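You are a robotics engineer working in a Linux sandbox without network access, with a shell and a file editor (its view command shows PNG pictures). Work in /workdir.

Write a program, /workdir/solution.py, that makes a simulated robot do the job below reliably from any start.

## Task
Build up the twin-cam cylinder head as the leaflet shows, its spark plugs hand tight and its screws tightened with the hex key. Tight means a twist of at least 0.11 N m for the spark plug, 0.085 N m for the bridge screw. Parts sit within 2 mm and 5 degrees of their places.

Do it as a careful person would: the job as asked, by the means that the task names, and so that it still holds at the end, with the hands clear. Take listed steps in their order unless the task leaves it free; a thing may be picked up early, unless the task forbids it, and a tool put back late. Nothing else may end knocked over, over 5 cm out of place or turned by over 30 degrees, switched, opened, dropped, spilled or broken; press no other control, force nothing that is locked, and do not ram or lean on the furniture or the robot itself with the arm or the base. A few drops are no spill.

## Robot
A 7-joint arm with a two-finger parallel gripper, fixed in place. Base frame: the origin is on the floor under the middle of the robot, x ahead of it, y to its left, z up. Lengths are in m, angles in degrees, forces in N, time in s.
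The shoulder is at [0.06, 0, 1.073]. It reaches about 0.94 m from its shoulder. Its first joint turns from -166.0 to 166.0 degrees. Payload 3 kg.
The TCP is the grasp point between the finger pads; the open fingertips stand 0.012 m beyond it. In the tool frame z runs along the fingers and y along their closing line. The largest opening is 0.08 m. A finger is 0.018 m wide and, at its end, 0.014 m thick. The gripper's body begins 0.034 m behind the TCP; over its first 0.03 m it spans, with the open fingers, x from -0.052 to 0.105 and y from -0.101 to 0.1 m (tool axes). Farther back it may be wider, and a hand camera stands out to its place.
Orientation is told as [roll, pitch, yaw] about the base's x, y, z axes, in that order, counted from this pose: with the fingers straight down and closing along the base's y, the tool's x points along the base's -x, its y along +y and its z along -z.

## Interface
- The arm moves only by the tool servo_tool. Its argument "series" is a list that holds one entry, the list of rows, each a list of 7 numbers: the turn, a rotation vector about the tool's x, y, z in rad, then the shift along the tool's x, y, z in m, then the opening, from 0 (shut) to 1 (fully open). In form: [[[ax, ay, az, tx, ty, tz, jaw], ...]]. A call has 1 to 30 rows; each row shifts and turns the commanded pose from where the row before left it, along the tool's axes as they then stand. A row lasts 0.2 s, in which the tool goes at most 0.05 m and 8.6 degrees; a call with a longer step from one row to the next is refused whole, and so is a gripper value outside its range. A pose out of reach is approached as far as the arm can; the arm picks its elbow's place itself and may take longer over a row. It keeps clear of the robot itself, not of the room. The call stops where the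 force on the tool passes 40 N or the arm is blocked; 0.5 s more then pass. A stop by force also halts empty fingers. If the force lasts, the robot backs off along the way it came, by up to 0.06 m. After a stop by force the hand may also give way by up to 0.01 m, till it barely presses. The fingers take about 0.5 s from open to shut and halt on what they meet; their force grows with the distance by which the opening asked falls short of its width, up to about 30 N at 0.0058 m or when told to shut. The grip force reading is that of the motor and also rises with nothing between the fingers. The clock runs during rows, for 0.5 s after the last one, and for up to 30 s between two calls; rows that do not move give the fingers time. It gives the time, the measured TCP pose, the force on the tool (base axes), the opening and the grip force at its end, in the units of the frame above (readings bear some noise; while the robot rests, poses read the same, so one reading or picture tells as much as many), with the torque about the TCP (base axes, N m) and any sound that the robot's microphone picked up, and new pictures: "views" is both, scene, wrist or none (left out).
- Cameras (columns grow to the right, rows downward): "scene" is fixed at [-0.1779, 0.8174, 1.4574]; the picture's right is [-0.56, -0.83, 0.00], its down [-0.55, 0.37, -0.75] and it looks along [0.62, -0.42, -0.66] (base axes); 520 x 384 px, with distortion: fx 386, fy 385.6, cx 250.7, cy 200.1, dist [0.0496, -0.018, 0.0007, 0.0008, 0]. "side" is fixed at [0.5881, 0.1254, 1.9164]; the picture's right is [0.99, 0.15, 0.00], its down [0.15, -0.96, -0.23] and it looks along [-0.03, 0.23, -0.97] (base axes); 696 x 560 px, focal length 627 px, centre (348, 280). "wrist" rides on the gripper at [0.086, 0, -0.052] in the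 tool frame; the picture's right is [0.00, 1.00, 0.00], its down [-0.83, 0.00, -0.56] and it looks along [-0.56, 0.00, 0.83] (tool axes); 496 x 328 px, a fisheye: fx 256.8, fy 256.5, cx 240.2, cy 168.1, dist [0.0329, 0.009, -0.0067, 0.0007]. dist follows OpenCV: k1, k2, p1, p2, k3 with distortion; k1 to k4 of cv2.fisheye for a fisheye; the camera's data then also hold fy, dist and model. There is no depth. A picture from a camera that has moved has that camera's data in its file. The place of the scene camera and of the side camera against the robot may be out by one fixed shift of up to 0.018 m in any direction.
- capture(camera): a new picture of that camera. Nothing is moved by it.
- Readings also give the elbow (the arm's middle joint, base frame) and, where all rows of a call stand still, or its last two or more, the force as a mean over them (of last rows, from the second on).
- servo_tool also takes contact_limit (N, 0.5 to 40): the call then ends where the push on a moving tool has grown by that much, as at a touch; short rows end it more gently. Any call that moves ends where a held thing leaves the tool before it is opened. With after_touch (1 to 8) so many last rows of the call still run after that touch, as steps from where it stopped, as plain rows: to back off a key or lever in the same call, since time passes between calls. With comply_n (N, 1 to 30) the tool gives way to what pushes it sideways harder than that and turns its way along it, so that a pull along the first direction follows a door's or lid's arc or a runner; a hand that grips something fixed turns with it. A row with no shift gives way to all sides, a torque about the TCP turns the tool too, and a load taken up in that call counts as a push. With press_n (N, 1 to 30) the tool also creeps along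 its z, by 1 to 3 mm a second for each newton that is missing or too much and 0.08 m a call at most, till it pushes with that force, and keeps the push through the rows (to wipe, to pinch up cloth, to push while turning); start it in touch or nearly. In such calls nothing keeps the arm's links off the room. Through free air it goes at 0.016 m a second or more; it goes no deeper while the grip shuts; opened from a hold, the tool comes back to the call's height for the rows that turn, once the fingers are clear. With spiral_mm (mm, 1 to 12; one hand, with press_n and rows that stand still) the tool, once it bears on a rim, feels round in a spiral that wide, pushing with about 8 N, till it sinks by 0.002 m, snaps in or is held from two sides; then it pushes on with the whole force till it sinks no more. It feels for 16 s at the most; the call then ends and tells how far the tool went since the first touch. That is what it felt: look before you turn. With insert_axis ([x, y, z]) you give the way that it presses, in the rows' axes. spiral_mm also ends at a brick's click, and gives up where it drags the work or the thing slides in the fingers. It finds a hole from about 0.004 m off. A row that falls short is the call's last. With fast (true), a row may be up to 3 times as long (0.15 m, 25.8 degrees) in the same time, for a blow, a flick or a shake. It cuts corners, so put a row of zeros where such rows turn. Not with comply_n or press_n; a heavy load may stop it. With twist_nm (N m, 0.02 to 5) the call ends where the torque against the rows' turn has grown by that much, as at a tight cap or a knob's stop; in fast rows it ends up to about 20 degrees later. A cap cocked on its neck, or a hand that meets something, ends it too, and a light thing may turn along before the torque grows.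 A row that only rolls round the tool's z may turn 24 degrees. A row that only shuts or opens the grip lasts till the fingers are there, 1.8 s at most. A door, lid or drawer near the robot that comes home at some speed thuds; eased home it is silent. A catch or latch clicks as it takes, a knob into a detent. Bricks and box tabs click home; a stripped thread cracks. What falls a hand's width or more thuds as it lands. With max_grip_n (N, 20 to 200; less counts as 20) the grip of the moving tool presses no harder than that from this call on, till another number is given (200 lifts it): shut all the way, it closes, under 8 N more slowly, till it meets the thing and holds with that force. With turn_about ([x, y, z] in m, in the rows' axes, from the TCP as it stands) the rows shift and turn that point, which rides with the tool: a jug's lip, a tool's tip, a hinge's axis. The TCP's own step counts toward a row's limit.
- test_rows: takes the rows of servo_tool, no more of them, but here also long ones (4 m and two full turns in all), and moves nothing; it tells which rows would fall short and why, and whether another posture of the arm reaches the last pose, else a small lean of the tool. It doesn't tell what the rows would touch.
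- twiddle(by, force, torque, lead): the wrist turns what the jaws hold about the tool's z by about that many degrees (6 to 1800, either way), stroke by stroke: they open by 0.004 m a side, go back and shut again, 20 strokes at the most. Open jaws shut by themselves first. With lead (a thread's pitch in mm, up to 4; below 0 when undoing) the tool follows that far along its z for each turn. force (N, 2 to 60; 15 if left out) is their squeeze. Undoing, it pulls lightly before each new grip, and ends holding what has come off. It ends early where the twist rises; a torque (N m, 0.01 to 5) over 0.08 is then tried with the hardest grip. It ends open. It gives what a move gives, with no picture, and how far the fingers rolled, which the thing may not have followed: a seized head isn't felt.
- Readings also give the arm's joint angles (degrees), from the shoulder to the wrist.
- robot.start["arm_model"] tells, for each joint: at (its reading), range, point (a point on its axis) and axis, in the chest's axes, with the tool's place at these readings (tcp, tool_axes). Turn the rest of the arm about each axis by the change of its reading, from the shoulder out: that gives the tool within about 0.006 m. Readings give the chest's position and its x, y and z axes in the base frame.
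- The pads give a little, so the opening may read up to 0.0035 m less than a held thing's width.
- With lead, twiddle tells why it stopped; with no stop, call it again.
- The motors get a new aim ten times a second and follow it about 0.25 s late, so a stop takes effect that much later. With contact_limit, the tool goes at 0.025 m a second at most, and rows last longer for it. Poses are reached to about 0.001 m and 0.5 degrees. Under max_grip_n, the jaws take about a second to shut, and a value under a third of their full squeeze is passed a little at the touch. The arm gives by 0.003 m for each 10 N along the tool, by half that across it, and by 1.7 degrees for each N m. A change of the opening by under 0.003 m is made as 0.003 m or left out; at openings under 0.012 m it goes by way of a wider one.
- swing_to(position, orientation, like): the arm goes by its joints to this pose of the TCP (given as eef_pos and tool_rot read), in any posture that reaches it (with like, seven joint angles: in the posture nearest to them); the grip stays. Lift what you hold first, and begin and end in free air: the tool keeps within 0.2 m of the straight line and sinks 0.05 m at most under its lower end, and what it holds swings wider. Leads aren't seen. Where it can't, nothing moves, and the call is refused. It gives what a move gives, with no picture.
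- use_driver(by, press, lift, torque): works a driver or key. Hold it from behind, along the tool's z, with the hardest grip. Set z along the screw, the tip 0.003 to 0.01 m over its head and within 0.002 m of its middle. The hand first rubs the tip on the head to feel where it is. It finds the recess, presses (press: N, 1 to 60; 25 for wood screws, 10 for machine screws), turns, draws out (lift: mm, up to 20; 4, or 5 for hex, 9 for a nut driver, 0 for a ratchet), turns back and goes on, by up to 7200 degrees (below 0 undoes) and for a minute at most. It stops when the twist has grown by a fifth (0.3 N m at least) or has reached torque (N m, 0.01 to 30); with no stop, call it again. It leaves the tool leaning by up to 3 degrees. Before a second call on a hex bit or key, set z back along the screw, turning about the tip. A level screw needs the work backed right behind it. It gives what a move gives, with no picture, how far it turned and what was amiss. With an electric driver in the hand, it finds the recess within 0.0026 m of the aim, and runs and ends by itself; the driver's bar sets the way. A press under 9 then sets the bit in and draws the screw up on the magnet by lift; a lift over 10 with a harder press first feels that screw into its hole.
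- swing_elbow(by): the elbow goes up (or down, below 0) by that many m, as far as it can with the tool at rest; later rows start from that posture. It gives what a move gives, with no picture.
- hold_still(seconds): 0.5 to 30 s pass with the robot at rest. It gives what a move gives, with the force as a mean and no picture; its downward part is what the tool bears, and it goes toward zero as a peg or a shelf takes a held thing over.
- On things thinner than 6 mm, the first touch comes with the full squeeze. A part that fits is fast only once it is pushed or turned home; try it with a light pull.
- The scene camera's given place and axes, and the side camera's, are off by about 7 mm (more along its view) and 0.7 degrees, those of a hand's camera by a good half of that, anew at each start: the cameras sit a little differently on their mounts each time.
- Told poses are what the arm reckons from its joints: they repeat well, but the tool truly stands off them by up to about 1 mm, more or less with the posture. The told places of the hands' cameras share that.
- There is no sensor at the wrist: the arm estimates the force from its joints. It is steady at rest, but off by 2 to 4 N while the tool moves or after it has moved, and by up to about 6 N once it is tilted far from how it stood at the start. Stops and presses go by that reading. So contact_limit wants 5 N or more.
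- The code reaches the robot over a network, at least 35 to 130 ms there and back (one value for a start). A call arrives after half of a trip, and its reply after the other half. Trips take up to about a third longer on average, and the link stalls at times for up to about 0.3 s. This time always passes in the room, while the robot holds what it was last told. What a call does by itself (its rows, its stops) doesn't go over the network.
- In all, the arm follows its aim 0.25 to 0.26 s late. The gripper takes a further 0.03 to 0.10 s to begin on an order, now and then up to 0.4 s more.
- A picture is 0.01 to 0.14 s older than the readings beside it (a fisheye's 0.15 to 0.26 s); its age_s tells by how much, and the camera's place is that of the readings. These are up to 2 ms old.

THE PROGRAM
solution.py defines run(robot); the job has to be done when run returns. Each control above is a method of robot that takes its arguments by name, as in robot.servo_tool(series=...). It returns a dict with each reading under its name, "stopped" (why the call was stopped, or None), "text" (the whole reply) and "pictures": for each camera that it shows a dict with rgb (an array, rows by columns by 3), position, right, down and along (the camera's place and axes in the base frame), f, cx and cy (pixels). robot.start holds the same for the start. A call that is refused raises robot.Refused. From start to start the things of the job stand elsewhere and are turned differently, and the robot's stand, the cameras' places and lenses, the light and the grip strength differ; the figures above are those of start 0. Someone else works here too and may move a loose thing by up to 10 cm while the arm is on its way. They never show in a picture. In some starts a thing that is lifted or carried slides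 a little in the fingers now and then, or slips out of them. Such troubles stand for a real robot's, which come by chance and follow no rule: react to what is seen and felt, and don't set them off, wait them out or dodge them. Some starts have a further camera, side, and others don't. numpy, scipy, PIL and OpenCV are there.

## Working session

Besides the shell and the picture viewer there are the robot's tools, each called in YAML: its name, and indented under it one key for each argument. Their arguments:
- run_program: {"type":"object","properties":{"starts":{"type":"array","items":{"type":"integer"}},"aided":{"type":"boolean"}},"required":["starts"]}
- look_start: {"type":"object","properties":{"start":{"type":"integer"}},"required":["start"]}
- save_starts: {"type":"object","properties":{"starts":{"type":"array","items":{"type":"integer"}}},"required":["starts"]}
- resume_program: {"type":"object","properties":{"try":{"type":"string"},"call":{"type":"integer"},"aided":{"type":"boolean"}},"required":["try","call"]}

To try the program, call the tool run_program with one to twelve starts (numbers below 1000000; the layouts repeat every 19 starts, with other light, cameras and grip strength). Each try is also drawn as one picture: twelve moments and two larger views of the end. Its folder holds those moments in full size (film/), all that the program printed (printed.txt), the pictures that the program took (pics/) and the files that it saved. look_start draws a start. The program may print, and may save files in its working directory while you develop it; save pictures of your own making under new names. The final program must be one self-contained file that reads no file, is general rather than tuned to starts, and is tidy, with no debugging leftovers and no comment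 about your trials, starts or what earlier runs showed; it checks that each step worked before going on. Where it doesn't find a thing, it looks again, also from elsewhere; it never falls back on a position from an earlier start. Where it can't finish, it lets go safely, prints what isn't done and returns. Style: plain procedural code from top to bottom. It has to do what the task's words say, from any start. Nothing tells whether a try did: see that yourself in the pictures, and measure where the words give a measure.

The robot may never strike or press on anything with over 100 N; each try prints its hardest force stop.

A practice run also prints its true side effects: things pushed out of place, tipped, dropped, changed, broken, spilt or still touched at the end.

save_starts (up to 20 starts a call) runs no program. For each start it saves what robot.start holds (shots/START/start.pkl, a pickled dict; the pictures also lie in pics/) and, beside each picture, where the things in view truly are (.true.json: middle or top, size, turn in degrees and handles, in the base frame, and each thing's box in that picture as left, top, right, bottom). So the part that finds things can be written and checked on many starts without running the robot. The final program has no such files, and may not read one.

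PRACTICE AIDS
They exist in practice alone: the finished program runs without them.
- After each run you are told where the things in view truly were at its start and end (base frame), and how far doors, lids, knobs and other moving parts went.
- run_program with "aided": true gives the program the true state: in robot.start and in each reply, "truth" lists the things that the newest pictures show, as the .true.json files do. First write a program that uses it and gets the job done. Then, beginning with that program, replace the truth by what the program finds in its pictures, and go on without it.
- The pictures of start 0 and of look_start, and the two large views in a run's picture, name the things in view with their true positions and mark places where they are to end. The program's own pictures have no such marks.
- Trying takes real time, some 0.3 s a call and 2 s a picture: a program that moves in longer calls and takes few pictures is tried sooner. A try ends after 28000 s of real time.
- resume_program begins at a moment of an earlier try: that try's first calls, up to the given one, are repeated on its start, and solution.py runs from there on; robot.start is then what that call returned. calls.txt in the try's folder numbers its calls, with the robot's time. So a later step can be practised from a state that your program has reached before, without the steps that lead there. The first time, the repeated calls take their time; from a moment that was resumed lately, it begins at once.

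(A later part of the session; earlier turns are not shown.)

```bash
cd /workdir; cat src/35_shapes* src/50_survey*
```

```text
# ---------------------------------------------------------------- the shapes of things
# A shape is a list of convex solids, given in mm in the thing's own frame.

WOOD, BLACK, STEEL, WHITE, BLUE, RED, BROWN, GREEN, FLOOR, MIRROR = range(10)
COLOURS = np.array([[62, 46, 25], [8, 8, 8], [45, 45, 45], [90, 88, 82], [12, 28, 62], [62, 12, 12], [42, 26, 15], [12, 32, 16], [35, 25, 22], [30, 24, 15]])


def solid(corners, colour):
    """A convex solid: its corners, its planes, and points along its edges with the two normals that meet there."""
    corners = np.array(corners, float) / 1000
    hull = ConvexHull(corners)
    edges = []
    for face, neighbours in enumerate(hull.neighbors):
        for k, other in enumerate(neighbours):
            first, second = hull.equations[[face, other], :3]
            if other > face and first @ second < 0.9999:
                a, b = corners[np.delete(hull.simplices[face], k)]
                n = int(np.clip(np.linalg.norm(b - a) / 0.002, 1, 30))
                edges += [[*(a + (i + 0.5) / n * (b - a)), *unit(b - a), *first, *second] for i in range(n)]
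    return dict(corners=corners, planes=np.unique(hull.equations.round(6), axis=0), edges=np.array(edges), colour=colour)


def box(low, high, colour):
    return solid([(x, y, z) for x in (low[0], high[0]) for y in (low[1], high[1]) for z in (low[2], high[2])], colour)


def circle(r, sides=20):
    a = np.linspace(0, 2 * np.pi, sides, endpoint=False)
    return r * np.stack([np.cos(a), np.sin(a)], 1)


def post(low, high, r, colour, at=(0, 0), top_r=None):
    """A cylinder or cone along z."""
    return solid([(*(p + at), z) for z, size in ((low, r), (high, top_r or r)) for p in circle(size)], colour)


def bar(low, high, section, colour):
    """A prism along x."""
    return solid([(x, *p) for x in (low, high) for p in section], colour)


def lobe(middle, toward):
    nose = 15 * np.array([np.sin(np.radians(toward)), np.cos(np.radians(toward))])
    return bar(middle - 6.2, middle + 6.2, [*circle(12), *(circle(5, 12) + nose)], STEEL)


def camshaft(colour, hub, timing):
    return ([bar(-78, -8.3, circle(8.8), BLACK), bar(-8.3, 8.3, circle(9), colour), bar(8.3, 78, circle(8.8), BLACK),
             bar(78, 99.3, circle(11), STEEL), bar(-101, -78, circle(11), STEEL), bar(-106.5, -100, circle(14), STEEL),
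             bar(-112, -106.5, circle(25.5), BLACK), bar(-112 - hub, -112, circle(20), colour)]
            + [lobe(x, timing * np.sign(x)) for x in (-59.5, -24.5, 24.5, 59.5)])


def tappet(r):
    return [post(0, 24, r, MIRROR), post(11, 13.3, r + 0.03, BLACK)]


def bridge():
    """A bar on three feet, with the half-round bearings between them."""
    feet = [[(-72, 0), (-54.3, 0), (-52, 7), (-72, 7)], [(-72, 7), (-52, 7), (-47, 11), (-72, 11)],
            [(-31.7, 0), (0, 0), (0, 7), (-34, 7)], [(-34, 7), (0, 7), (0, 11), (-39, 11)]]
    return ([box((-9, -72, 11), (9, 72, 18), MIRROR)]
            + [bar(-9, 9, np.array(foot) * [side, 1], MIRROR) for foot in feet for side in (-1, 1)]
            + [post(-0.1, 18.1, r, BLACK, (0, y)) for y, r in ((-64, 2.9), (-19, 3.5), (19, 3.5), (64, 2.9))])


OCTAGON = np.array([(y * a, z * b) for y, z in ((8.2, 6), (4.6, 9.7)) for a in (-1, 1) for b in (-1, 1)])
SHAPES = {
    'plug': [post(0, 12.8, 6.6, BLACK), post(12.8, 21.7, 8.9, STEEL), post(21.7, 32.6, 10.3, STEEL),
             post(32.6, 67.7, 6, WHITE), post(67.7, 75.8, 2.5, STEEL)],
    'large tappet': tappet(15),
    'small tappet': tappet(13) + [post(23, 24.1, 9.75, BLACK)],
    'inlet cam': camshaft(BLUE, 14, -44),
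    'exhaust cam': camshaft(RED, 1.5, 44),
    'bridge': bridge(),
    'screw': [post(0, 24.8, 2.75, BLACK), post(24.8, 30.6, 4.8, BLACK)],
    'key': [solid([(x * a, *(p * size)) for x, size in ((33.2, 1), (36.7, 0.6)) for a in (-1, 1) for p in OCTAGON], RED),
            post(-24.5, -9, 4.5, RED, top_r=8), post(-102, -24.5, 2.6, BLACK), box((-5, -4, 9), (5, 4, 9.8), BLACK)],
    'stand': [box((-35, -35, 0), (35, 35, 40), BROWN)],
    'block': [box((-115, -30, 0), (115, 30, 20), BROWN)]
             + [post(19, 20.1, r, BLACK, (x, 0)) for x, r in ((-95, 3.2), (-65, 3.2), (-35, 3.2), (-5, 3.2), (40, 7), (90, 7))],
    'rack': [box((-100, -70, 0), (100, 70, 8), BROWN)]
            + [bar(x - 6.5, x + 6.5, [(y, 0), (y, 20.5), (y + 15 * a, 35.5), (y + 18 * a, 34), (y + 18 * a, 0)], BROWN)
               for x in (-88, 88) for y in (-40, 40) for a in (-1, 1)],
    'leaflet': [bar(-210, 210, [(2, 0), (0, 3), (166, 249), (168, 246)], WHITE)],
    'head': [box((-121, -96, -82), (121, 96, -73), GREEN), box((-94, -67, -73), (94, 67, -16), STEEL), box((-97.5, -72, -16), (97.5, 72, 0), STEEL)]
            + [part for a in (-1, 1) for b in (-1, 1) for part in (
                post(-73, -66, 6.5, STEEL, (109 * a, 84 * b)), post(22, 31, 3.5, STEEL, (88 * a, 19 * b)),
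                box((79 * a, 0, 0), (97.5 * a, 72 * b, 22.5), STEEL), box((8 * a, 66 * b, -59), (76 * a, 77 * b, -21), STEEL),
                box((11 * a, 77 * b, -43), (17 * a, 88 * b, -37), STEEL), box((67 * a, 77 * b, -43), (73 * a, 88 * b, -37), STEEL))],
}
TIP = -0.102 * Z        # the key's tip, in its own frame


def corners_of(kind):
    return np.vstack([part['corners'] for part in SHAPES[kind]])


def size_of(kind):
    return np.ptp(corners_of(kind), axis=0).max()


def middle_of(kind, pose):
    return apply(pose, (corners_of(kind).min(0) + corners_of(kind).max(0)) / 2)


def cast(shape, origins, ways, up=None):
    """For each ray, how far it goes till it meets the shape (infinity if it does not), and the colour there.

    Polished steel mirrors the bench, but not on faces that are turned up.
    """
    far = np.full(np.broadcast(origins, ways).shape[:-1], np.inf)
    colour = np.full(far.shape, WOOD)
    for part in shape:
        normals, offsets = part['planes'][:, :3], part['planes'][:, 3]
        facing = ways @ normals.T + 1e-12
        meets = -(origins @ normals.T + offsets) / facing
        entries = np.where(facing < 0, meets, -np.inf)
        entry = entries.max(-1)
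        nearer = (entry < np.where(facing > 0, meets, np.inf).min(-1)) & (entry < far) & (entry > 0)
        far[nearer], colour[nearer] = entry[nearer], part['colour']
        if part['colour'] == MIRROR and up is not None:
            colour[nearer & ((normals @ up)[entries.argmax(-1)] > 0.13)] = STEEL
    return far, colour


def outline_of(shape, eye, up=Z, others=()):
    """Marks along the edges at which the colour changes, as seen from a point in the shape's frame.

    Others are further shapes, with their poses in that frame, which may hide it or stand behind it.
    """
    edges = np.vstack([part['edges'] for part in shape])
    sight = edges[:, :3] - eye
    first, second = (edges[:, 6:9] * sight).sum(1), (edges[:, 9:] * sight).sum(1)
    sharp = (edges[:, 6:9] * edges[:, 9:]).sum(1) < 0.8
    keep = (first * second < 0) | (sharp & (first < 0))
    edges, sight = edges[keep], sight[keep]
    side = 0.0004 * unit(np.cross(sight, edges[:, 3:6]))
    ways = unit(np.stack([sight, sight - side, sight + side]))
    far, colour = cast(shape, eye, ways, up)
    own = np.isfinite(far[1:]).any(0)
    for other, pose in others:
        depth, tint = cast(other, apply(inverse(pose), eye), ways @ pose[:3, :3], up @ pose[:3, :3])
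        far, colour = np.minimum(far, depth), np.where(depth < far, tint, colour)
    faint = (colour[1] == colour[2]) | np.isin(colour[1:], (WOOD, MIRROR)).all(0)
    keep = (far[0] > np.linalg.norm(sight, axis=1) - 0.0005) & own & ~faint
    return np.hstack([edges[:, :6], unit(COLOURS[colour[2]] - COLOURS[colour[1]])])[keep]


def surface_of(kind):
    return np.vstack([part['edges'][::2, :3] for part in SHAPES[kind]] + [corners_of(kind)])


def covered(cam, kind, pose, margin, colours=()):
    """Where a picture shows a thing, with a margin in pixels. Its parts in these colours are left out."""
    cover = np.zeros(cam['rgb'].shape[:2], np.uint8)
    for part in SHAPES[kind]:
        points = apply(pose, np.vstack([part['corners'], part['edges'][:, :3]]))
        points = points[angle(points - cam['pose'][:3, 3], cam['pose'][:3, 2]) < 80]
        if len(points) and part['colour'] not in colours:
            cv2.fillConvexPoly(cover, cv2.convexHull(project(cam, points).round().astype(np.int32)), 1)
    return cv2.dilate(cover, np.ones((2 * margin + 1,) * 2, np.uint8)) > 0


def outline_among(thing, pose):
    """The outline of a thing in a pose, among the things near it, as a function of the eye's place."""
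    others = [(SHAPES[other['kind']], inverse(pose) @ other['pose']) for other in things
              if other is not thing and other is not arm['load'] and np.linalg.norm(other['pose'][:3, 3] - pose[:3, 3])
              < 0.08 + (size_of(other['kind']) + size_of(thing['kind'])) / 2]
    return lambda eye: outline_of(SHAPES[thing['kind']], eye, pose[2, :3], others)


# ---------------------------------------------------------------- finding things on the bench

def lying(height, pitch):
    return shift(0, 0, height) @ turn(Y, pitch)


# For each kind, in the order of the search: how many there are, and the ways in which it rests on the bench.
STOCK = {
    'leaflet': (1, [shift(0, 0, 0)]),
    'key': (1, [shift(0, 0, 0.112), shift(0, 0, 0.0082) @ turn(X, 87)]),
    'inlet cam': (1, [shift(0, 0, 0.036), lying(0.018, 4)]),
    'exhaust cam': (1, [shift(0, 0, 0.036), lying(0.018, 4)]),
    'block': (1, [shift(0, 0, 0)]),
    'rack': (1, [shift(0, 0, 0)]),
    'bridge': (2, [shift(0, 0, 0)]),
    'plug': (2, [lying(0.010, 90) @ shift(0, 0, -0.038)]),
    'large tappet': (4, [shift(0, 0, 0), lying(0.015, 90) @ shift(0, 0, -0.012)]),
    'small tappet': (4, [shift(0, 0, 0), lying(0.013, 90) @ shift(0, 0, -0.012), lying(0.024, 180)]),
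    'screw': (4, [lying(0.0043, 84) @ shift(0, 0, -0.0155)]),
    'stand': (1, [shift(0, 0, 0)]),
}
CAMS = 'inlet cam', 'exhaust cam'
TAPPETS = 'large tappet', 'small tappet'
RODS = 'plug', 'screw'
ROUND = TAPPETS + RODS


def hues(rgb):
    """Redness, blueness and brightness, on a log scale."""
    level = np.log(rgb + 2)
    return level[..., 0] - level[..., 1], level[..., 2] - level[..., 1], level.mean(-1)


def learn_wood(cams):
    spots = apply(room['head'], grid(0.5, 0.15, 0.005) - [0, 0.04, DECK])
    red, blue, _ = hues(np.vstack([sample(cam['rgb'], project(cam, spots))[sample(cam['clear'], project(cam, spots)) > 0.99] for cam in cams]))
    yellowish = (blue < -0.2) & (red > 0.05) & (red < 0.5)
    room['wood'] = np.percentile(red[yellowish], 40), np.median(blue[yellowish])


def sort_colours(cam):
    """One layer for each colour, told against the bench's wood; all are zero where the picture does not count."""
    red, blue, light = hues(cv2.GaussianBlur(cam['rgb'], (0, 0), 0.6))
    red, blue = red - room['wood'][0], blue - room['wood'][1]
    wooden = np.hypot(red, blue) < 0.06
    light = light - (np.clip(np.median(light[wooden]), 4.3, 5.0) if wooden.sum() > 2000 else 4.7)
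    grey, lit = blue - red > 0.28, light > -1.3
    label = np.select([red > 0.5, lit & (blue > 0.65), lit & (red < -0.38) & (blue < 0.28), (light < -1.05) | (grey & (light < -0.55)),
                       grey, blue > 0.15, red > 0.07], [RED, BLUE, GREEN, BLACK, STEEL, FLOOR, BROWN], WOOD)
    cam['colours'] = np.eye(len(COLOURS), dtype=np.float32)[label] * cam['clear'][..., None]


def blank_out(cams, thing, spared=(BROWN, GREEN)):
    """Take a thing that is known out of the pictures' colour layers. Bases, on which others may lie, are spared."""
    for cam in cams:
        cam['colours'][covered(cam, thing['kind'], thing['pose'], 1, spared)] = 0


def colour_map(cams, spots):
    """The share of each colour at a grid of points, from the pictures that look most squarely down on them."""
    votes = np.zeros(spots.shape[:2] + (len(COLOURS),), np.float32)
    for cam in cams:
        square = np.clip(-unit(spots - cam['pose'][:3, 3])[..., 2], 0, 1)
        rows, columns = np.flatnonzero((square > 0.55).any(1)), np.flatnonzero((square > 0.55).any(0))
        if len(rows):
            part = np.s_[rows[0]:rows[-1] + 1, columns[0]:columns[-1] + 1]
            votes[part] += sample(cam['colours'], project(cam, spots[part])) * square[part][..., None] ** 12
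    return votes / (votes.sum(2, keepdims=True) + 0.002)


def top_view(kind, rest, step):
    """A resting thing from above, as weights for its colours and for the rim around it, and its mean height."""
    corners = apply(rest, corners_of(kind))
    half = step * np.ceil((np.linalg.norm(corners[:, :2], axis=1).max() + 0.007) / step)
    above = grid(half, half, step) + Z
    far, colour = cast(SHAPES[kind], apply(inverse(rest), above), -rest[2, :3])
    inside = np.isfinite(far)
    if kind == 'leaflet':
        inside &= above[..., 1] < 0.03
    colour[(colour == WHITE) | (colour == MIRROR)] = STEEL
    gap = step * cv2.distanceTransform(np.uint8(~inside), cv2.DIST_L2, 3)
    layers = {c: inside & (colour == c) for c in np.unique(colour[inside])}
    layers['rim'] = (gap > 0.0025) & (gap < 0.007) & ~np.isfinite(far)
    total = sum(layer.sum() ** 0.5 for layer in layers.values())
    return {c: np.float32(layer / layer.sum() ** 0.5 / total) for c, layer in layers.items()}, np.mean(1 - far[inside])


def likely_poses(cams, kind, zone):
    """Where the pictures look like a thing of this kind, as scores and poses, the best first."""
    found, step = [], 0.0015 if size_of(kind) < 0.1 else 0.003
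    for rest in STOCK[kind][1]:
        layers, height = top_view(kind, rest, step)
        spots = apply(zone['pose'], grid(*zone['half'], step) + height * Z)
        shares = colour_map(cams, spots)
        unknown = 1 - shares.sum(2)
        maps = {c: shares[..., c] for c in layers if c != 'rim'}
        maps['rim'] = shares[..., WOOD] + shares[..., GREEN] + (0 if BROWN in maps else shares[..., BROWN] + 0.5 * shares[..., FLOOR])
        size = len(layers['rim'])
        best, best_yaw = np.zeros(unknown.shape), np.zeros(unknown.shape)
        yaws = range(-20, 21, 2) if kind == 'leaflet' else range(0, 360, 10 if size_of(kind) < 0.1 else 4)
        for yaw in [0] if kind in ROUND and abs(rest[2, 2]) > 0.9 else yaws:
            turned = cv2.getRotationMatrix2D((size // 2, size // 2), -yaw, 1)
            score = sum(cv2.filter2D(maps[c] + 0.5 * unknown, -1, cv2.warpAffine(layer, turned, (size, size)))
                        for c, layer in layers.items())
            best_yaw[score > best] = yaw
            best = np.maximum(best, score)
        for _ in range(STOCK[kind][0] + 3):
            row, column = np.unravel_index(best.argmax(), best.shape)
            found.append((best[row, column], shift(spots[row, column] - height * Z) @ frame(zone['pose'][:3, :3]) @ turn(Z, best_yaw[row, column]) @ rest))
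            cv2.circle(best, (int(column), int(row)), 8, 0, -1)
    return sorted(found, key=lambda item: -item[0])


def best_views(cams, kind, pose, n=4):
    """The pictures that show a thing best, without what other things hide."""
    points = apply(pose, corners_of(kind)[::3])[None]
    views = [dict(cam, clear=cam['colours'].sum(2)) for cam in cams]
    worth = [sample(view['clear'], project(view, points)).mean() / np.linalg.norm(view['pose'][:3, 3] - pose[:3, 3]) ** 2 for view in views]
    return [views[i] for i in np.argsort(worth)[::-1][:n] if worth[i] > 0.35 * max(worth)]


def upright(kind, pose):
    """A round thing's pose, turned about its own axis so that its y axis is level."""
    if kind not in ROUND:
        return pose
    down = -pose[2, :3] if abs(pose[2, 2]) < 0.9 else pose[0, :3]
    return pose @ turn(Z, heading(down))


def refit(views, thing, rise=0.0002, tilt=0.1, reaches=(6, 4, 2.5, 2)):
    """Set a thing's pose by its outline in pictures, and tell how well that fits. Its height and tilt may be out by so much."""
    kind, pose = thing['kind'], thing['pose']
    pose, share = fit_pose(views, outline_among(thing, pose), pose, (0.005, 0.005, rise, tilt, tilt, 5), reaches,
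                           shift(middle_of(kind, pose)))
    thing['pose'] = upright(kind, pose)
    return share


def fit_roll(views, thing, rolls):
    """Turn a camshaft about its axis so that its lobes stand as the pictures show them."""
    tries = []
    for roll in rolls:
        pose = thing['pose'] @ turn(X, roll)
        outline = outline_among(thing, pose)

        def lobes(eye):
            marks = outline(eye)
            return marks[(abs(marks[:, 0]) < 0.07) & (np.hypot(marks[:, 1], marks[:, 2]) > 0.0115)]

        tries.append(fit_pose(views, lobes, pose, (1e-4, 1e-4, 1e-4, 8, 0.01, 0.01), (3, 2), pose))
    thing['pose'] = max(tries, key=lambda item: item[1])[0]


def lies_flat(thing):
    """Whether there is bare bench under all of a thing."""
    return headroom(relief(0.001, thing), thing['pose'][None], surface_of(thing['kind'])) > apply(
        thing['pose'], surface_of(thing['kind']))[:, 2].min() - room['bench'] - 0.001


def gap_under(thing):
    """How far a thing's lowest points are over what lies beneath them; below zero if they are sunk into it."""
    points = apply(thing['pose'], corners_of(thing['kind']))
    above = points[points[:, 2] < points[:, 2].min() + 0.001] + 0.012 * Z
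    falls = [cast(SHAPES[other['kind']], apply(inverse(other['pose']), above), -other['pose'][2, :3])[0].min()
             for other in things if other is not thing and other is not arm['load']]
    return min(above[:, 2].min() - room['bench'], *falls) - 0.012


def locate(views, thing):
    """A thing's exact pose from several pictures, and how well its outline fits. What lies on the bare bench has a known height."""
    kind, first = thing['kind'], thing['pose']
    if kind not in GRIPS:
        return refit(views, thing)
    refit(views, thing, 0.003, 4, (9, 6, 4, 2.5))
    if kind in CAMS:
        fit_roll(views, thing, range(0, 360, 20))
    if kind in CAMS or kind == 'key' and first[2, 2] > 0.9:
        return refit(views, thing, 0.001, 3)
    if not lies_flat(thing):
        thing['pose'] = shift(0, 0, -gap_under(thing)) @ thing['pose']
        return refit(views, thing, 0.0005, 3)
    start, end = (middle_of(kind, pose) * [1, 1, 0] for pose in (first, thing['pose']))
    thing['pose'] = shift(end) @ turn(Z, heading((thing['pose'] @ inverse(first))[:3, 0])) @ shift(-start) @ first
    return refit(views, thing)


def of_kind(kind):
    return [thing for thing in things if thing['kind'] == kind]


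def missing():
    return [kind for kind in STOCK if len(of_kind(kind)) < STOCK[kind][0]]


def add_thing(cams, thing):
    things.append(thing)
    blank_out(cams, thing)


def forget(thing):
    things[:] = [other for other in things if other is not thing]


def search(cams, zone):
    """Look through pictures for all that is missing."""
    for cam in cams:
        sort_colours(cam)
    for thing in things:
        if thing is not arm['load']:
            blank_out(cams, thing)
    for kind in missing():
        if kind == 'stand':
            for base in of_kind('block') + of_kind('rack'):
                blank_out(cams, base, ())
        for score, pose in likely_poses(cams, kind, zone):
            if kind not in missing() or score < (0.55 if kind in CAMS else 0.62):
                break
            if any(np.linalg.norm(middle_of(kind, pose) - middle_of(kind, other['pose'])) < 0.01 for other in of_kind(kind)):
                continue
            thing, views = dict(kind=kind, pose=pose, fitted=False), best_views(cams, kind, pose)
            if len(views) > (kind in GRIPS) and (locate(views, thing) > 0.45 or kind == 'leaflet'):
                add_thing(cams, thing)


def overhead(target, height):
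    """An easy tool pose whose camera looks down on a point, as squarely as it can."""
    ways = np.array([(spin, lean) for spin in (0, 180) for lean in (-34, -20, 0, 20, 34, 50)])
    views = [viewpoint(target, height, *way) for way in ways]
    joints, reached = solve_joints(views)
    slant = np.array([angle((view @ room['mount'])[:3, 2], -Z) for view in views])
    return views[np.argmin(slant / 15 + 6 * strain(joints) + abs(ways[:, 0] - spin_of(arm['pose'])) / 300 + 100 * ~reached)]


def survey(rows):
    """Pictures from above of the bench, along rows of (y, height, x's) in the head's frame."""
    cams = []
    for y, height, xs in rows:
        for x in xs:
            spot = apply(room['head'], (x, y, -DECK))
            if radius(spot) < 0.98:
                spot -= unit((spot - SHOULDER) * [1, 1, 0]) * max(0, radius(spot) - 0.85)
                view = overhead(spot, height)
                spare = min(view[2, 3] - room['bench'] - 0.16, headroom(relief(0.02), view[None], hand_points())[0] - 0.03)
                travel(shift(0, 0, max(0, -spare)) @ view, 0.17)
                cams.append(look())
    return cams


FIRST_ROWS = [(-0.17, 0.27, np.linspace(-0.51, 0.51, 7)), (-0.02, 0.35, (0.42, 0.25, -0.25, -0.42)), (0.12, 0.27, np.linspace(-0.51, 0.51, 7))]
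SECOND_ROWS = [(-0.24, 0.22, np.linspace(-0.56, 0.56, 8)), (-0.06, 0.22, np.linspace(-0.56, 0.56, 8)), (0.17, 0.22, np.linspace(-0.56, 0.56, 8))]
```

```bash
cd /workdir; cat src/60_plan* src/65_move*
```

```text
# ---------------------------------------------------------------- room for the hand

MAP = np.array([0.8, 0.5])      # half the size of the height map, in the head's frame; a cell is 1 mm wide
PLAY = 0.0035                   # how far an open finger stands off the thing that it takes or leaves


def map_frame(slope):
    """Base frame to map. With a slope, the map is sheared: it shows the room for a hand that comes in aslant."""
    shear = np.eye(4)
    shear[:2, 2] = np.negative(slope)
    return shear @ shift(*MAP, DECK) @ inverse(room['head'])


def heights(thing, slope):
    """The cells of the height map that a thing covers, and its heights there over the bench."""
    key = thing['pose'].tobytes(), slope
    if key not in thing.setdefault('mapped', {}):
        pose = map_frame(slope) @ thing['pose']
        corners = apply(pose, corners_of(thing['kind']))[:, :2]
        low, high = (np.clip(ends * 1000, 0, 2000 * MAP).astype(int) for ends in (corners.min(0), corners.max(0) + 0.002))
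        cells = np.mgrid[low[0]:high[0], low[1]:high[1], 1000:1001].transpose(1, 2, 3, 0)[:, :, 0] / 1000
        top = 1 - cast(SHAPES[thing['kind']], apply(inverse(pose), cells), -inverse(pose)[:3, 2])[0]
        thing['mapped'][key] = np.s_[low[0]:high[0], low[1]:high[1]], top
    return thing['mapped'][key]


def relief(margin, without=None, slope=(0, 0), kinds=tuple(SHAPES)):
    """The height map of all things of these kinds but one, each grown sideways by a margin."""
    level = np.zeros((2000 * MAP).astype(int), np.float32)
    for thing in things:
        if thing is not without and thing is not arm['load'] and thing['kind'] in kinds:
            cells, top = heights(thing, slope)
            level[cells] = np.maximum(level[cells], top)
    return cv2.dilate(level, cv2.getStructuringElement(cv2.MORPH_ELLIPSE, (int(2000 * margin) + 1,) * 2)), map_frame(slope)


def headroom(terrain, poses, points):
    """For each pose, the least height of its points over a height map."""
    level, poses = terrain[0], np.float32(terrain[1] @ poses)
    at = poses[:, :3, :3] @ np.float32(points).swapaxes(-1, -2) + poses[:, :3, 3:]
    rows, columns = (np.clip(at[:, i] * 1000 + 0.5, 0, level.shape[i] - 1).astype(np.int32) for i in (0, 1))
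    return (at[:, 2] - level[rows, columns]).min(1)


def skin(low, high, step):
    """Points on the faces of a box that is given in mm."""
    axes = [np.linspace(a, b, int(np.ceil((b - a) / step)) + 1) for a, b in zip(low, high)]
    points = np.stack(np.meshgrid(*axes), -1).reshape(-1, 3)
    return points[((points == low) | (points == high)).any(1)] / 1000


FINGER = np.vstack([skin((-9, 0, -6), (9, 14.5, 12), 3.7), skin((-9, 6, -15), (9, 21, -9), 6), skin((-9, 4, -34), (9, 26, -20), 7)])
BODY = np.array([((-20, -101, -68), (20, 101, -34)), ((-35, -101, -100), (35, 101, -75)), ((-52, -22, -82), (-25, 22, -45)),
                 ((30, -19, -100), (108, 19, -66)), ((56, -19, -60), (103, 19, -58)), ((74, -19, -52), (96, 19, -49)),
                 ((-45, -45, -260), (45, 45, -110))])
PALM = np.vstack([skin(*ends, step) for ends, step in zip(BODY, (10, 14, 10, 13, 10, 10, 23))])
BALL = np.array([(x, y, -np.sqrt(0.058 ** 2 - x * x - y * y)) for x, y, _ in grid(0.056, 0.056, 0.016).reshape(-1, 3) if np.hypot(x, y) < 0.058])


def fingers(opening):
    return np.vstack([(FINGER + opening / 2 * Y) * [1, side, 1] for side in (-1, 1)])


def arm_headroom(terrain, joints):
    """The same for the arm's wrist and forearm, whose shell bulges to one side."""
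    _, axes, points = chain(joints)
    balls = [points[:, 5] + back * (points[:, 3] - points[:, 5]) + aside * axes[:, 5] for back, aside in
             ((0, -0.005), (0, 0.04), (0, 0.075), (0.15, 0.07), (0.3, 0.07), (0.2, 0), (0.4, 0), (0.7, 0), (1, 0))]
    return headroom(terrain, np.tile(np.eye(4), (len(joints), 1, 1)), np.concatenate([b[:, None] + BALL for b in balls], 1))


def strain(joints):
    """Grows from zero as a posture comes near the ends of the joints' ranges."""
    low, high = np.array(arm['model']['range']).T
    low[3] = 18
    return (np.clip(1 - np.minimum(joints - low, high - joints) / 25, 0, 1) ** 2).sum(1)


def surroundings(thing, slope=(0, 0)):
    """Height maps without a thing, grown by several margins in mm."""
    return {margin: relief(margin / 1000, thing, slope) for margin in (1, 4, 8, 13)}


def tool_costs(tools, openings, maps):
    """How awkward each of these tool poses is; infinity where the hand has no room or the arm does not reach."""
    cost = (angle(tools[:, :3, 2], -Z) / 35) ** 2 + 4 * np.abs(tools[:, 2, 1])
    good = (tools[:, 2, 2] < -0.45) & (np.abs(tools[:, 2, 1]) < 0.72)
    for opening in np.unique(openings[good]):
        some = np.flatnonzero(good & (openings == opening))
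        good[some] = headroom(maps[1], tools[some], fingers(opening)) > 0.0004
        some = some[good[some]]
        cost[some] += sum(weight * (headroom(maps[margin], tools[some], fingers(opening)) < 0) for margin, weight in ((4, 1.5), (8, 0.5)))
    good[good] = headroom(maps[4], tools[good], PALM) > 0.002
    if good.any():
        joints, reached = solve_joints(tools[good])
        spare = arm_headroom(maps[8], joints)
        cost[good] += (4 * strain(joints) + np.clip(2 - headroom(maps[13], tools[good], PALM) / 0.004, 0, 2)
                       + np.clip(2 - spare / 0.025, 0, 2))
        good[good] = reached & (spare > 0.01)
    for tool in arm['failed']:
        cost += 6 * ((np.linalg.norm(tools[:, :3, 3] - tool[:3, 3], axis=1) < 0.02) & (np.abs(tools - tool).max((1, 2)) < 0.3))
    return np.where(good, cost, np.inf)


# ---------------------------------------------------------------- ways to hold things
# A grip is the tool's pose in the thing's frame, the thing's width there, a cost, and what it is good for:
# to fit the thing into its place, to carry it, to drag it between the fingers, or to press on it with shut fingers.

FIT, CARRY, DRAG, PRESS = range(4)


def grip(middle, closing, pointing, width, cost, use, within=np.eye(4)):
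    """The pads' middle lies at a point given in mm. The hand may take it either way round."""
    pose = frame(np.array([np.cross(closing, pointing), closing, pointing]).T, np.array(middle) / 1000) @ shift(0, 0, -0.003)
    return [dict(pose=within @ pose @ turn(Z, half), width=width / 1000, cost=cost, use=use,
                 opening=0.0 if use == PRESS else min(width / 1000 + 2 * PLAY, 0.08)) for half in (0, 180)]


def slanted(degrees, toward=X):
    """Down the z axis, leaning toward another axis."""
    return np.sin(np.radians(degrees)) * toward - np.cos(np.radians(degrees)) * Z


def corner(degrees):
    """How far a pad reaches beyond its middle, in mm, when the hand leans by this much."""
    return 9 * (abs(np.sin(np.radians(degrees))) + abs(np.cos(np.radians(degrees))))


SLANTS = 0, -15, 15, -30, 30, -43, 43


def stem_grips(at, width, depths, fits):
    """Grips across a plug or a screw; the pads reach past its axis by one of the depths."""
    return [g for n, depth in enumerate(depths) for slant in (35, 45, 55, 70, 90, 110, 125, 135)
            for g in grip((depth - corner(slant), 0, at), Y, slanted(slant), width,
                          1.5 * n + (abs(slant - 45) / 20 if fits and slant < 60 else 0), FIT if fits and slant < 60 and n < 2 else CARRY)]


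def skew_grips(kind, at, length, width, skews, tips):
    """Grips at an angle to a lying plug or screw, which turns between the pads; the fingertips end at one of these heights."""
    grips = []
    for skew in skews:
        a = np.radians(abs(skew))
        span = min(length * np.sin(a) + width * np.cos(a), (24 * np.sin(a) + width) / np.cos(a))
        within = inverse(STOCK[kind][1][0]) @ shift(at / 1000, 0, 0) @ turn(Z, skew)
        grips += [g for n, tip in enumerate(tips) for slant in SLANTS
                  for g in grip((0, 0, tip + corner(slant)), Y, slanted(slant), round(span), 3 + n + np.sin(2 * a), CARRY, within)]
    return grips


def press_grips(points, within=np.eye(4)):
    """The shut fingertips on top of a thing, at one of these points in mm."""
    return [g for point in points for yaw in range(0, 180, 15) for slant in SLANTS
            for g in grip((0, 0, corner(slant)), Y, slanted(slant), 0, 3, PRESS,
                          within @ shift(np.array(point) / 1000) @ turn(Z, yaw) @ shift(offset(slant) / 1000, 0, 0))]


def offset(slant):
    """Where the pads' middle lies, in mm, from the lowest edge of fingertips that lean by this much."""
    return 9 * np.sign(slant) * (np.cos(np.radians(slant)) - abs(np.sin(np.radians(slant))))


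def tappet_grips(width):
    return ([g for slant in (0, 10, 20, 30, 40) for g in grip((0, 0, 11.7 + corner(slant)), Y, slanted(slant), width, 0, FIT)]
            + [g for x, z, slant in ((0, 14, 15), (0, 14, 30), (0, 14, 45), (-7, 18, 47), (0, 9, 155), (0, 9, 180))
               for g in grip((x, 0, z), Y, slanted(slant), width, 1 - x / 3, CARRY)]
            + [g for slant in range(45, 136, 15) for g in grip((-3, 0, 12 + (90 - slant) / 15), Y, slanted(slant), width, 2, CARRY)]
            + [g for slant in (0, 15) for roll in (-12, 12)
               for g in grip((0, 0, 0), Y, slanted(slant), width + 3, 3, CARRY, shift(0, 0, 0.02) @ turn(X, roll))]
            + [g for slant in (0, 15, 30, 45) for g in grip((offset(slant), 0, 24 + corner(slant)), Y, slanted(slant), 0, 3, PRESS)])


def cam_grips(balance):
    """Grips on a camshaft. The farther from its point of balance it is held, the sooner it tips in the fingers."""
    stations = [(-42, z, 0, 17.6, z / 2 + 1, FIT) for z in (-2, 0, 1.5)] + [(-6, -3.5, 0, 17.6, 0, FIT)]
    stations += [(1 if slant > 20 else -4, 0, slant, 17.6, 1 + abs(slant) / 15, FIT) for slant in (0, -15, 15, -30, 30)]
    stations += [(42, 0, 0, 17.6, 5, DRAG), (-88, 0, 0, 22, 5, DRAG), (-86, 0, -20, 22, 5, DRAG)]
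    stations += [(90, 0, slant, 22, 5, DRAG) for slant in (20, 0, -20, -40)]
    across = [g for x, z, slant, width, cost, use in stations for roll in (*range(0, 360, 6), -9, -15)
              for g in grip((x, 0, z), Y, slanted(slant), width, cost + 7 * (abs(x - balance) > 30 and use == FIT), use, turn(X, roll))]
    return across + [g for roll in range(-180, 180, 10)
                     for g in grip((0, 0, 18.3), X, -Z, 61.4, 4, CARRY if abs(roll) < 45 else DRAG, turn(X, roll))]


GRIPS = {
    'plug': stem_grips(50, 12, (8.5, 6, 4), True) + stem_grips(27, 21, (8,), False) + stem_grips(59, 12, (6,), False)
            + skew_grips('plug', 7, 76, 19, (-45, -30, -15, 15, 30, 45), (1.5, 6)) + skew_grips('plug', 0, 76, 3, (90,), (1.5, 6))
            + press_grips([(-11, 0, 20), (12, 0, 16), (25, 0, 16)], inverse(STOCK['plug'][1][0])),
    'screw': stem_grips(27.7, 10, (3.9, 2.5), True) + stem_grips(12, 6, (2.7,), False)
             + skew_grips('screw', 0, 31, 10, (-75, -60, -45, -30, -15, 15, 30, 45, 60, 75, 90), (0.8, 2.5))
             + press_grips([(12, 0, 10)], inverse(STOCK['screw'][1][0])),
    'large tappet': tappet_grips(30),
    'small tappet': tappet_grips(26),
    'inlet cam': cam_grips(-44),
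    'exhaust cam': cam_grips(-22),
    'bridge': [g for at in (0, -14, 14, -26, 26, -45, 45, -62, 62) for slant in SLANTS
               for g in grip((0, at, 3.5 + corner(slant)), X, slanted(slant, Y), 18, abs(at) / 12 + abs(slant) / 30, FIT if abs(at) < 30 else DRAG)]
              + press_grips([(0, at, 18) for at in (0, -45, 45)]),
    'key': [g for slant in SLANTS + (-53, 53) for g in grip((0, 0, -3 if slant else 0), Y, slanted(slant), 16.5, 0, CARRY if slant else FIT)]
           + [g for slant in SLANTS + (-53, 53) for g in grip((0, 0, 0), X, slanted(slant, Y), 73.5, 1, CARRY)]
           + [g for slant in (-55, -45, 45, 55) for g in grip((0, -5.7 * np.sign(slant), 0), X, slanted(slant, Y), 73.5, 3, CARRY)],
}


def sound_grips(kind, grips):
    """Those grips in which the thing keeps clear of the hand's body, and the camera sees the tip of a key."""
    points, sound = surface_of(kind), []
    for grip in grips:
        near = 1000 * apply(inverse(grip['pose']), points)
        near = near[near[:, 2] < -30, None]
        if not ((near > BODY[:, 0] - 2) & (near < BODY[:, 1] + 2)).all(2).any():
            eye = apply(grip['pose'], (0.086, 0, -0.052))
            if kind != 'key' or np.isinf(cast(SHAPES[kind][:1], eye, unit([0.8 * TIP - eye]))[0]):
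                sound.append(grip)
    return sound


GRIPS = {kind: sound_grips(kind, grips) for kind, grips in GRIPS.items()}


def likenesses(kind, pose):
    """All poses in which a thing looks and fits just as in this one."""
    return np.array([pose @ turn(Z, a) for a in range(0, 360, 10 if kind in ROUND else 360 if kind in CAMS else 180)])


def grip_costs(kind, pose, uses, maps, wanted=True):
    """For each grip on a thing in this pose, its cost and the tool's pose. Only wanted grips with these uses count."""
    poses, openings, costs, use = (np.array([g[key] for g in GRIPS[kind]]) for key in ('pose', 'opening', 'cost', 'use'))
    tools = likenesses(kind, pose)[:, None] @ poses
    tried = np.zeros(tools.shape[:2], bool) | (np.isin(use, uses) & wanted)
    table = np.full(tried.shape, np.inf)
    table[tried] = tool_costs(tools[tried], np.broadcast_to(openings, tried.shape)[tried], maps)
    return table.min(0) + costs, tools[table.argmin(0), np.arange(len(costs))]


# ---------------------------------------------------------------- getting about

def hand_points():
    """Points on the hand and on what it holds, in the tool's frame."""
    load = [apply(arm['held'], surface_of(arm['load']['kind']))] if arm['load'] else []
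    return np.vstack([fingers(arm['opening']), PALM] + load)


def raised(poses, joints, levels):
    """These poses, which the arm reaches with these joint angles, at higher levels; drawn in where they would be out of reach."""
    steps = np.maximum(0, levels - poses[:, 2, 3])[:, None] * Z
    wrists = chain(joints)[2][:, 5] - SHOULDER + steps
    steps[:, :2] = -1.1 * unit(wrists[:, :2]) * np.maximum(0, np.linalg.norm(wrists, axis=1) - STRETCH)[:, None]
    return np.array([shift(step) @ pose for step, pose in zip(steps, poses)])


def route(goal, height):
    """Poses that lead to a goal along the arm's own easy way, at this height over the bench or more, and clear of all that is known."""
    joints = np.linspace(solve_joints([arm['pose']], [arm['joints']])[0][0], solve_joints([goal])[0][0], 150)
    fine = chain(joints)[0]
    fine[0], fine[-1] = arm['pose'], goal
    level = np.maximum(fine[:, 2, 3], room['bench'] + height)
    if things:
        ground, to_map = relief(0.02)
        terrain = np.maximum(ground, 0.015), to_map
        clear = np.minimum(headroom(terrain, fine, hand_points()), arm_headroom(terrain, joints) - 0.025)
        level = maximum_filter1d(np.maximum(level, fine[:, 2, 3] + 0.02 - clear), 15)
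    fine = raised(fine, joints, np.minimum(np.maximum.accumulate(level), np.maximum.accumulate(level[::-1])[::-1]))
    poses = [fine[0]]
    for pose in fine:
        off, askew = apart(poses[-1], pose)
        if off > 0.03 or askew > 6.3:
            poses.append(pose)
    return poses + [fine[-1]]


def travel(goal, height=0.0):
    """Go over everything on the bench, and down to a pose. Where the arm's posture is in the way, it swings round high up."""
    try:
        move(*route(goal, height), goal)
    except Trouble:
        check_grip()
        high = raised(np.array([arm['pose'], goal]), np.array([arm['joints'], *solve_joints([goal])[0]]), room['bench'] + 0.34)
        send(rows_along(high[:1]))
        angles = Rotation.from_matrix((high[1] @ DOWN)[:3, :3]).as_euler('xyz', degrees=True)
        call('swing_to', position=high[1][:3, 3].tolist(), orientation=angles.tolist(), like=solve_joints(high[1:])[0][0].tolist())
        move(high[1], goal)
    check_grip()


def make_room(goal):
    """Raise the elbow if the arm, the way it stands, would come too near something at a goal just below."""
    for needed in (0.02, 0.004):
        if arm_headroom(relief(0.008), solve_joints([goal], [arm['joints']])[0])[0] > needed:
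            return
        call('swing_elbow', by=0.2)
    raise Trouble('there is no room for the arm')


def pictures_of(place, distance, n):
    """Pictures of a place from n sides that differ as much as can be, past what the hand holds."""
    views = np.array([viewpoint(place, distance + extra, spin, lean) @ shift(0, 0.07 if arm['load'] else 0, 0)
                      for extra in (0, 0.07) for spin in (-90, 0, 90, 180) for lean in (-20, 0, 20, 35, 50)])
    sights, maps = (views @ room['mount'])[:, :3, 2], surroundings(None)
    costs = tool_costs(views, np.full(len(views), 0.08), maps) + np.repeat([0, 3], len(views) // 2)
    costs += angle(sights, -Z) / 20 + np.array([abs(spin_of(view) - spin_of(arm['pose'])) for view in views]) / 200
    costs[headroom(maps[13], views, hand_points()) < 0.015] = np.inf
    cams, spread = [], np.full(len(views), 45.0)
    for _ in range(n):
        best = np.argmin(costs - spread / 6)
        if np.isinf(costs[best]):
            raise Trouble('there is no room to look')
        travel(views[best], 0.1)
        cams.append(look())
        spread = np.minimum(spread, angle(sights, sights[best]))
    return cams


def take_stock(rows):
    search(survey(rows), dict(pose=room['head'] @ shift(0, -0.02, -DECK), half=(0.66, 0.32)))


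def is_gone(cams, thing):
    """Whether pictures that ought to show a thing's outline do not."""
    outline, pose, seen, shown = outline_among(thing, thing['pose']), thing['pose'], 0, 0
    for cam in cams:
        marks = outline(apply(inverse(pose), cam['pose'][:3, 3]))
        if len(marks):
            seen += edge_strength(cam, marks, pose[None]).sum()
            shown += sample(cam['clear'], project(cam, apply(pose, marks[None, :, :3]))).sum()
    return shown > 30 and seen < 0.2 * shown


def look_round(place):
    """Look afresh at the bench round a place: forget what has gone from there, and search for all that is missing."""
    place = np.array([*place[:2], room['bench']])
    cams = pictures_of(place, 0.24, 3)
    for thing in things[:]:
        if (not thing['fitted'] and thing is not arm['load'] and thing['kind'] != 'leaflet'
                and np.linalg.norm((thing['pose'][:3, 3] - place)[:2]) < 0.18 and is_gone(cams, thing)):
            forget(thing)
    search(cams, dict(pose=shift(place), half=(0.24, 0.24)))


def find_again(thing):
    """A thing is not where it was thought to be: look for it near there."""
    forget(thing)
    look_round(middle_of(thing['kind'], thing['pose']))


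def loose(kind):
    """The things of a kind that are not fitted. If none is known, the whole bench is searched."""
    for rows in (FIRST_ROWS, SECOND_ROWS, None):
        found = [thing for thing in of_kind(kind) if not thing['fitted']]
        if found:
            return found
        if rows is None:
            raise Lost('no %s is to be found' % kind)
        take_stock(rows)
```

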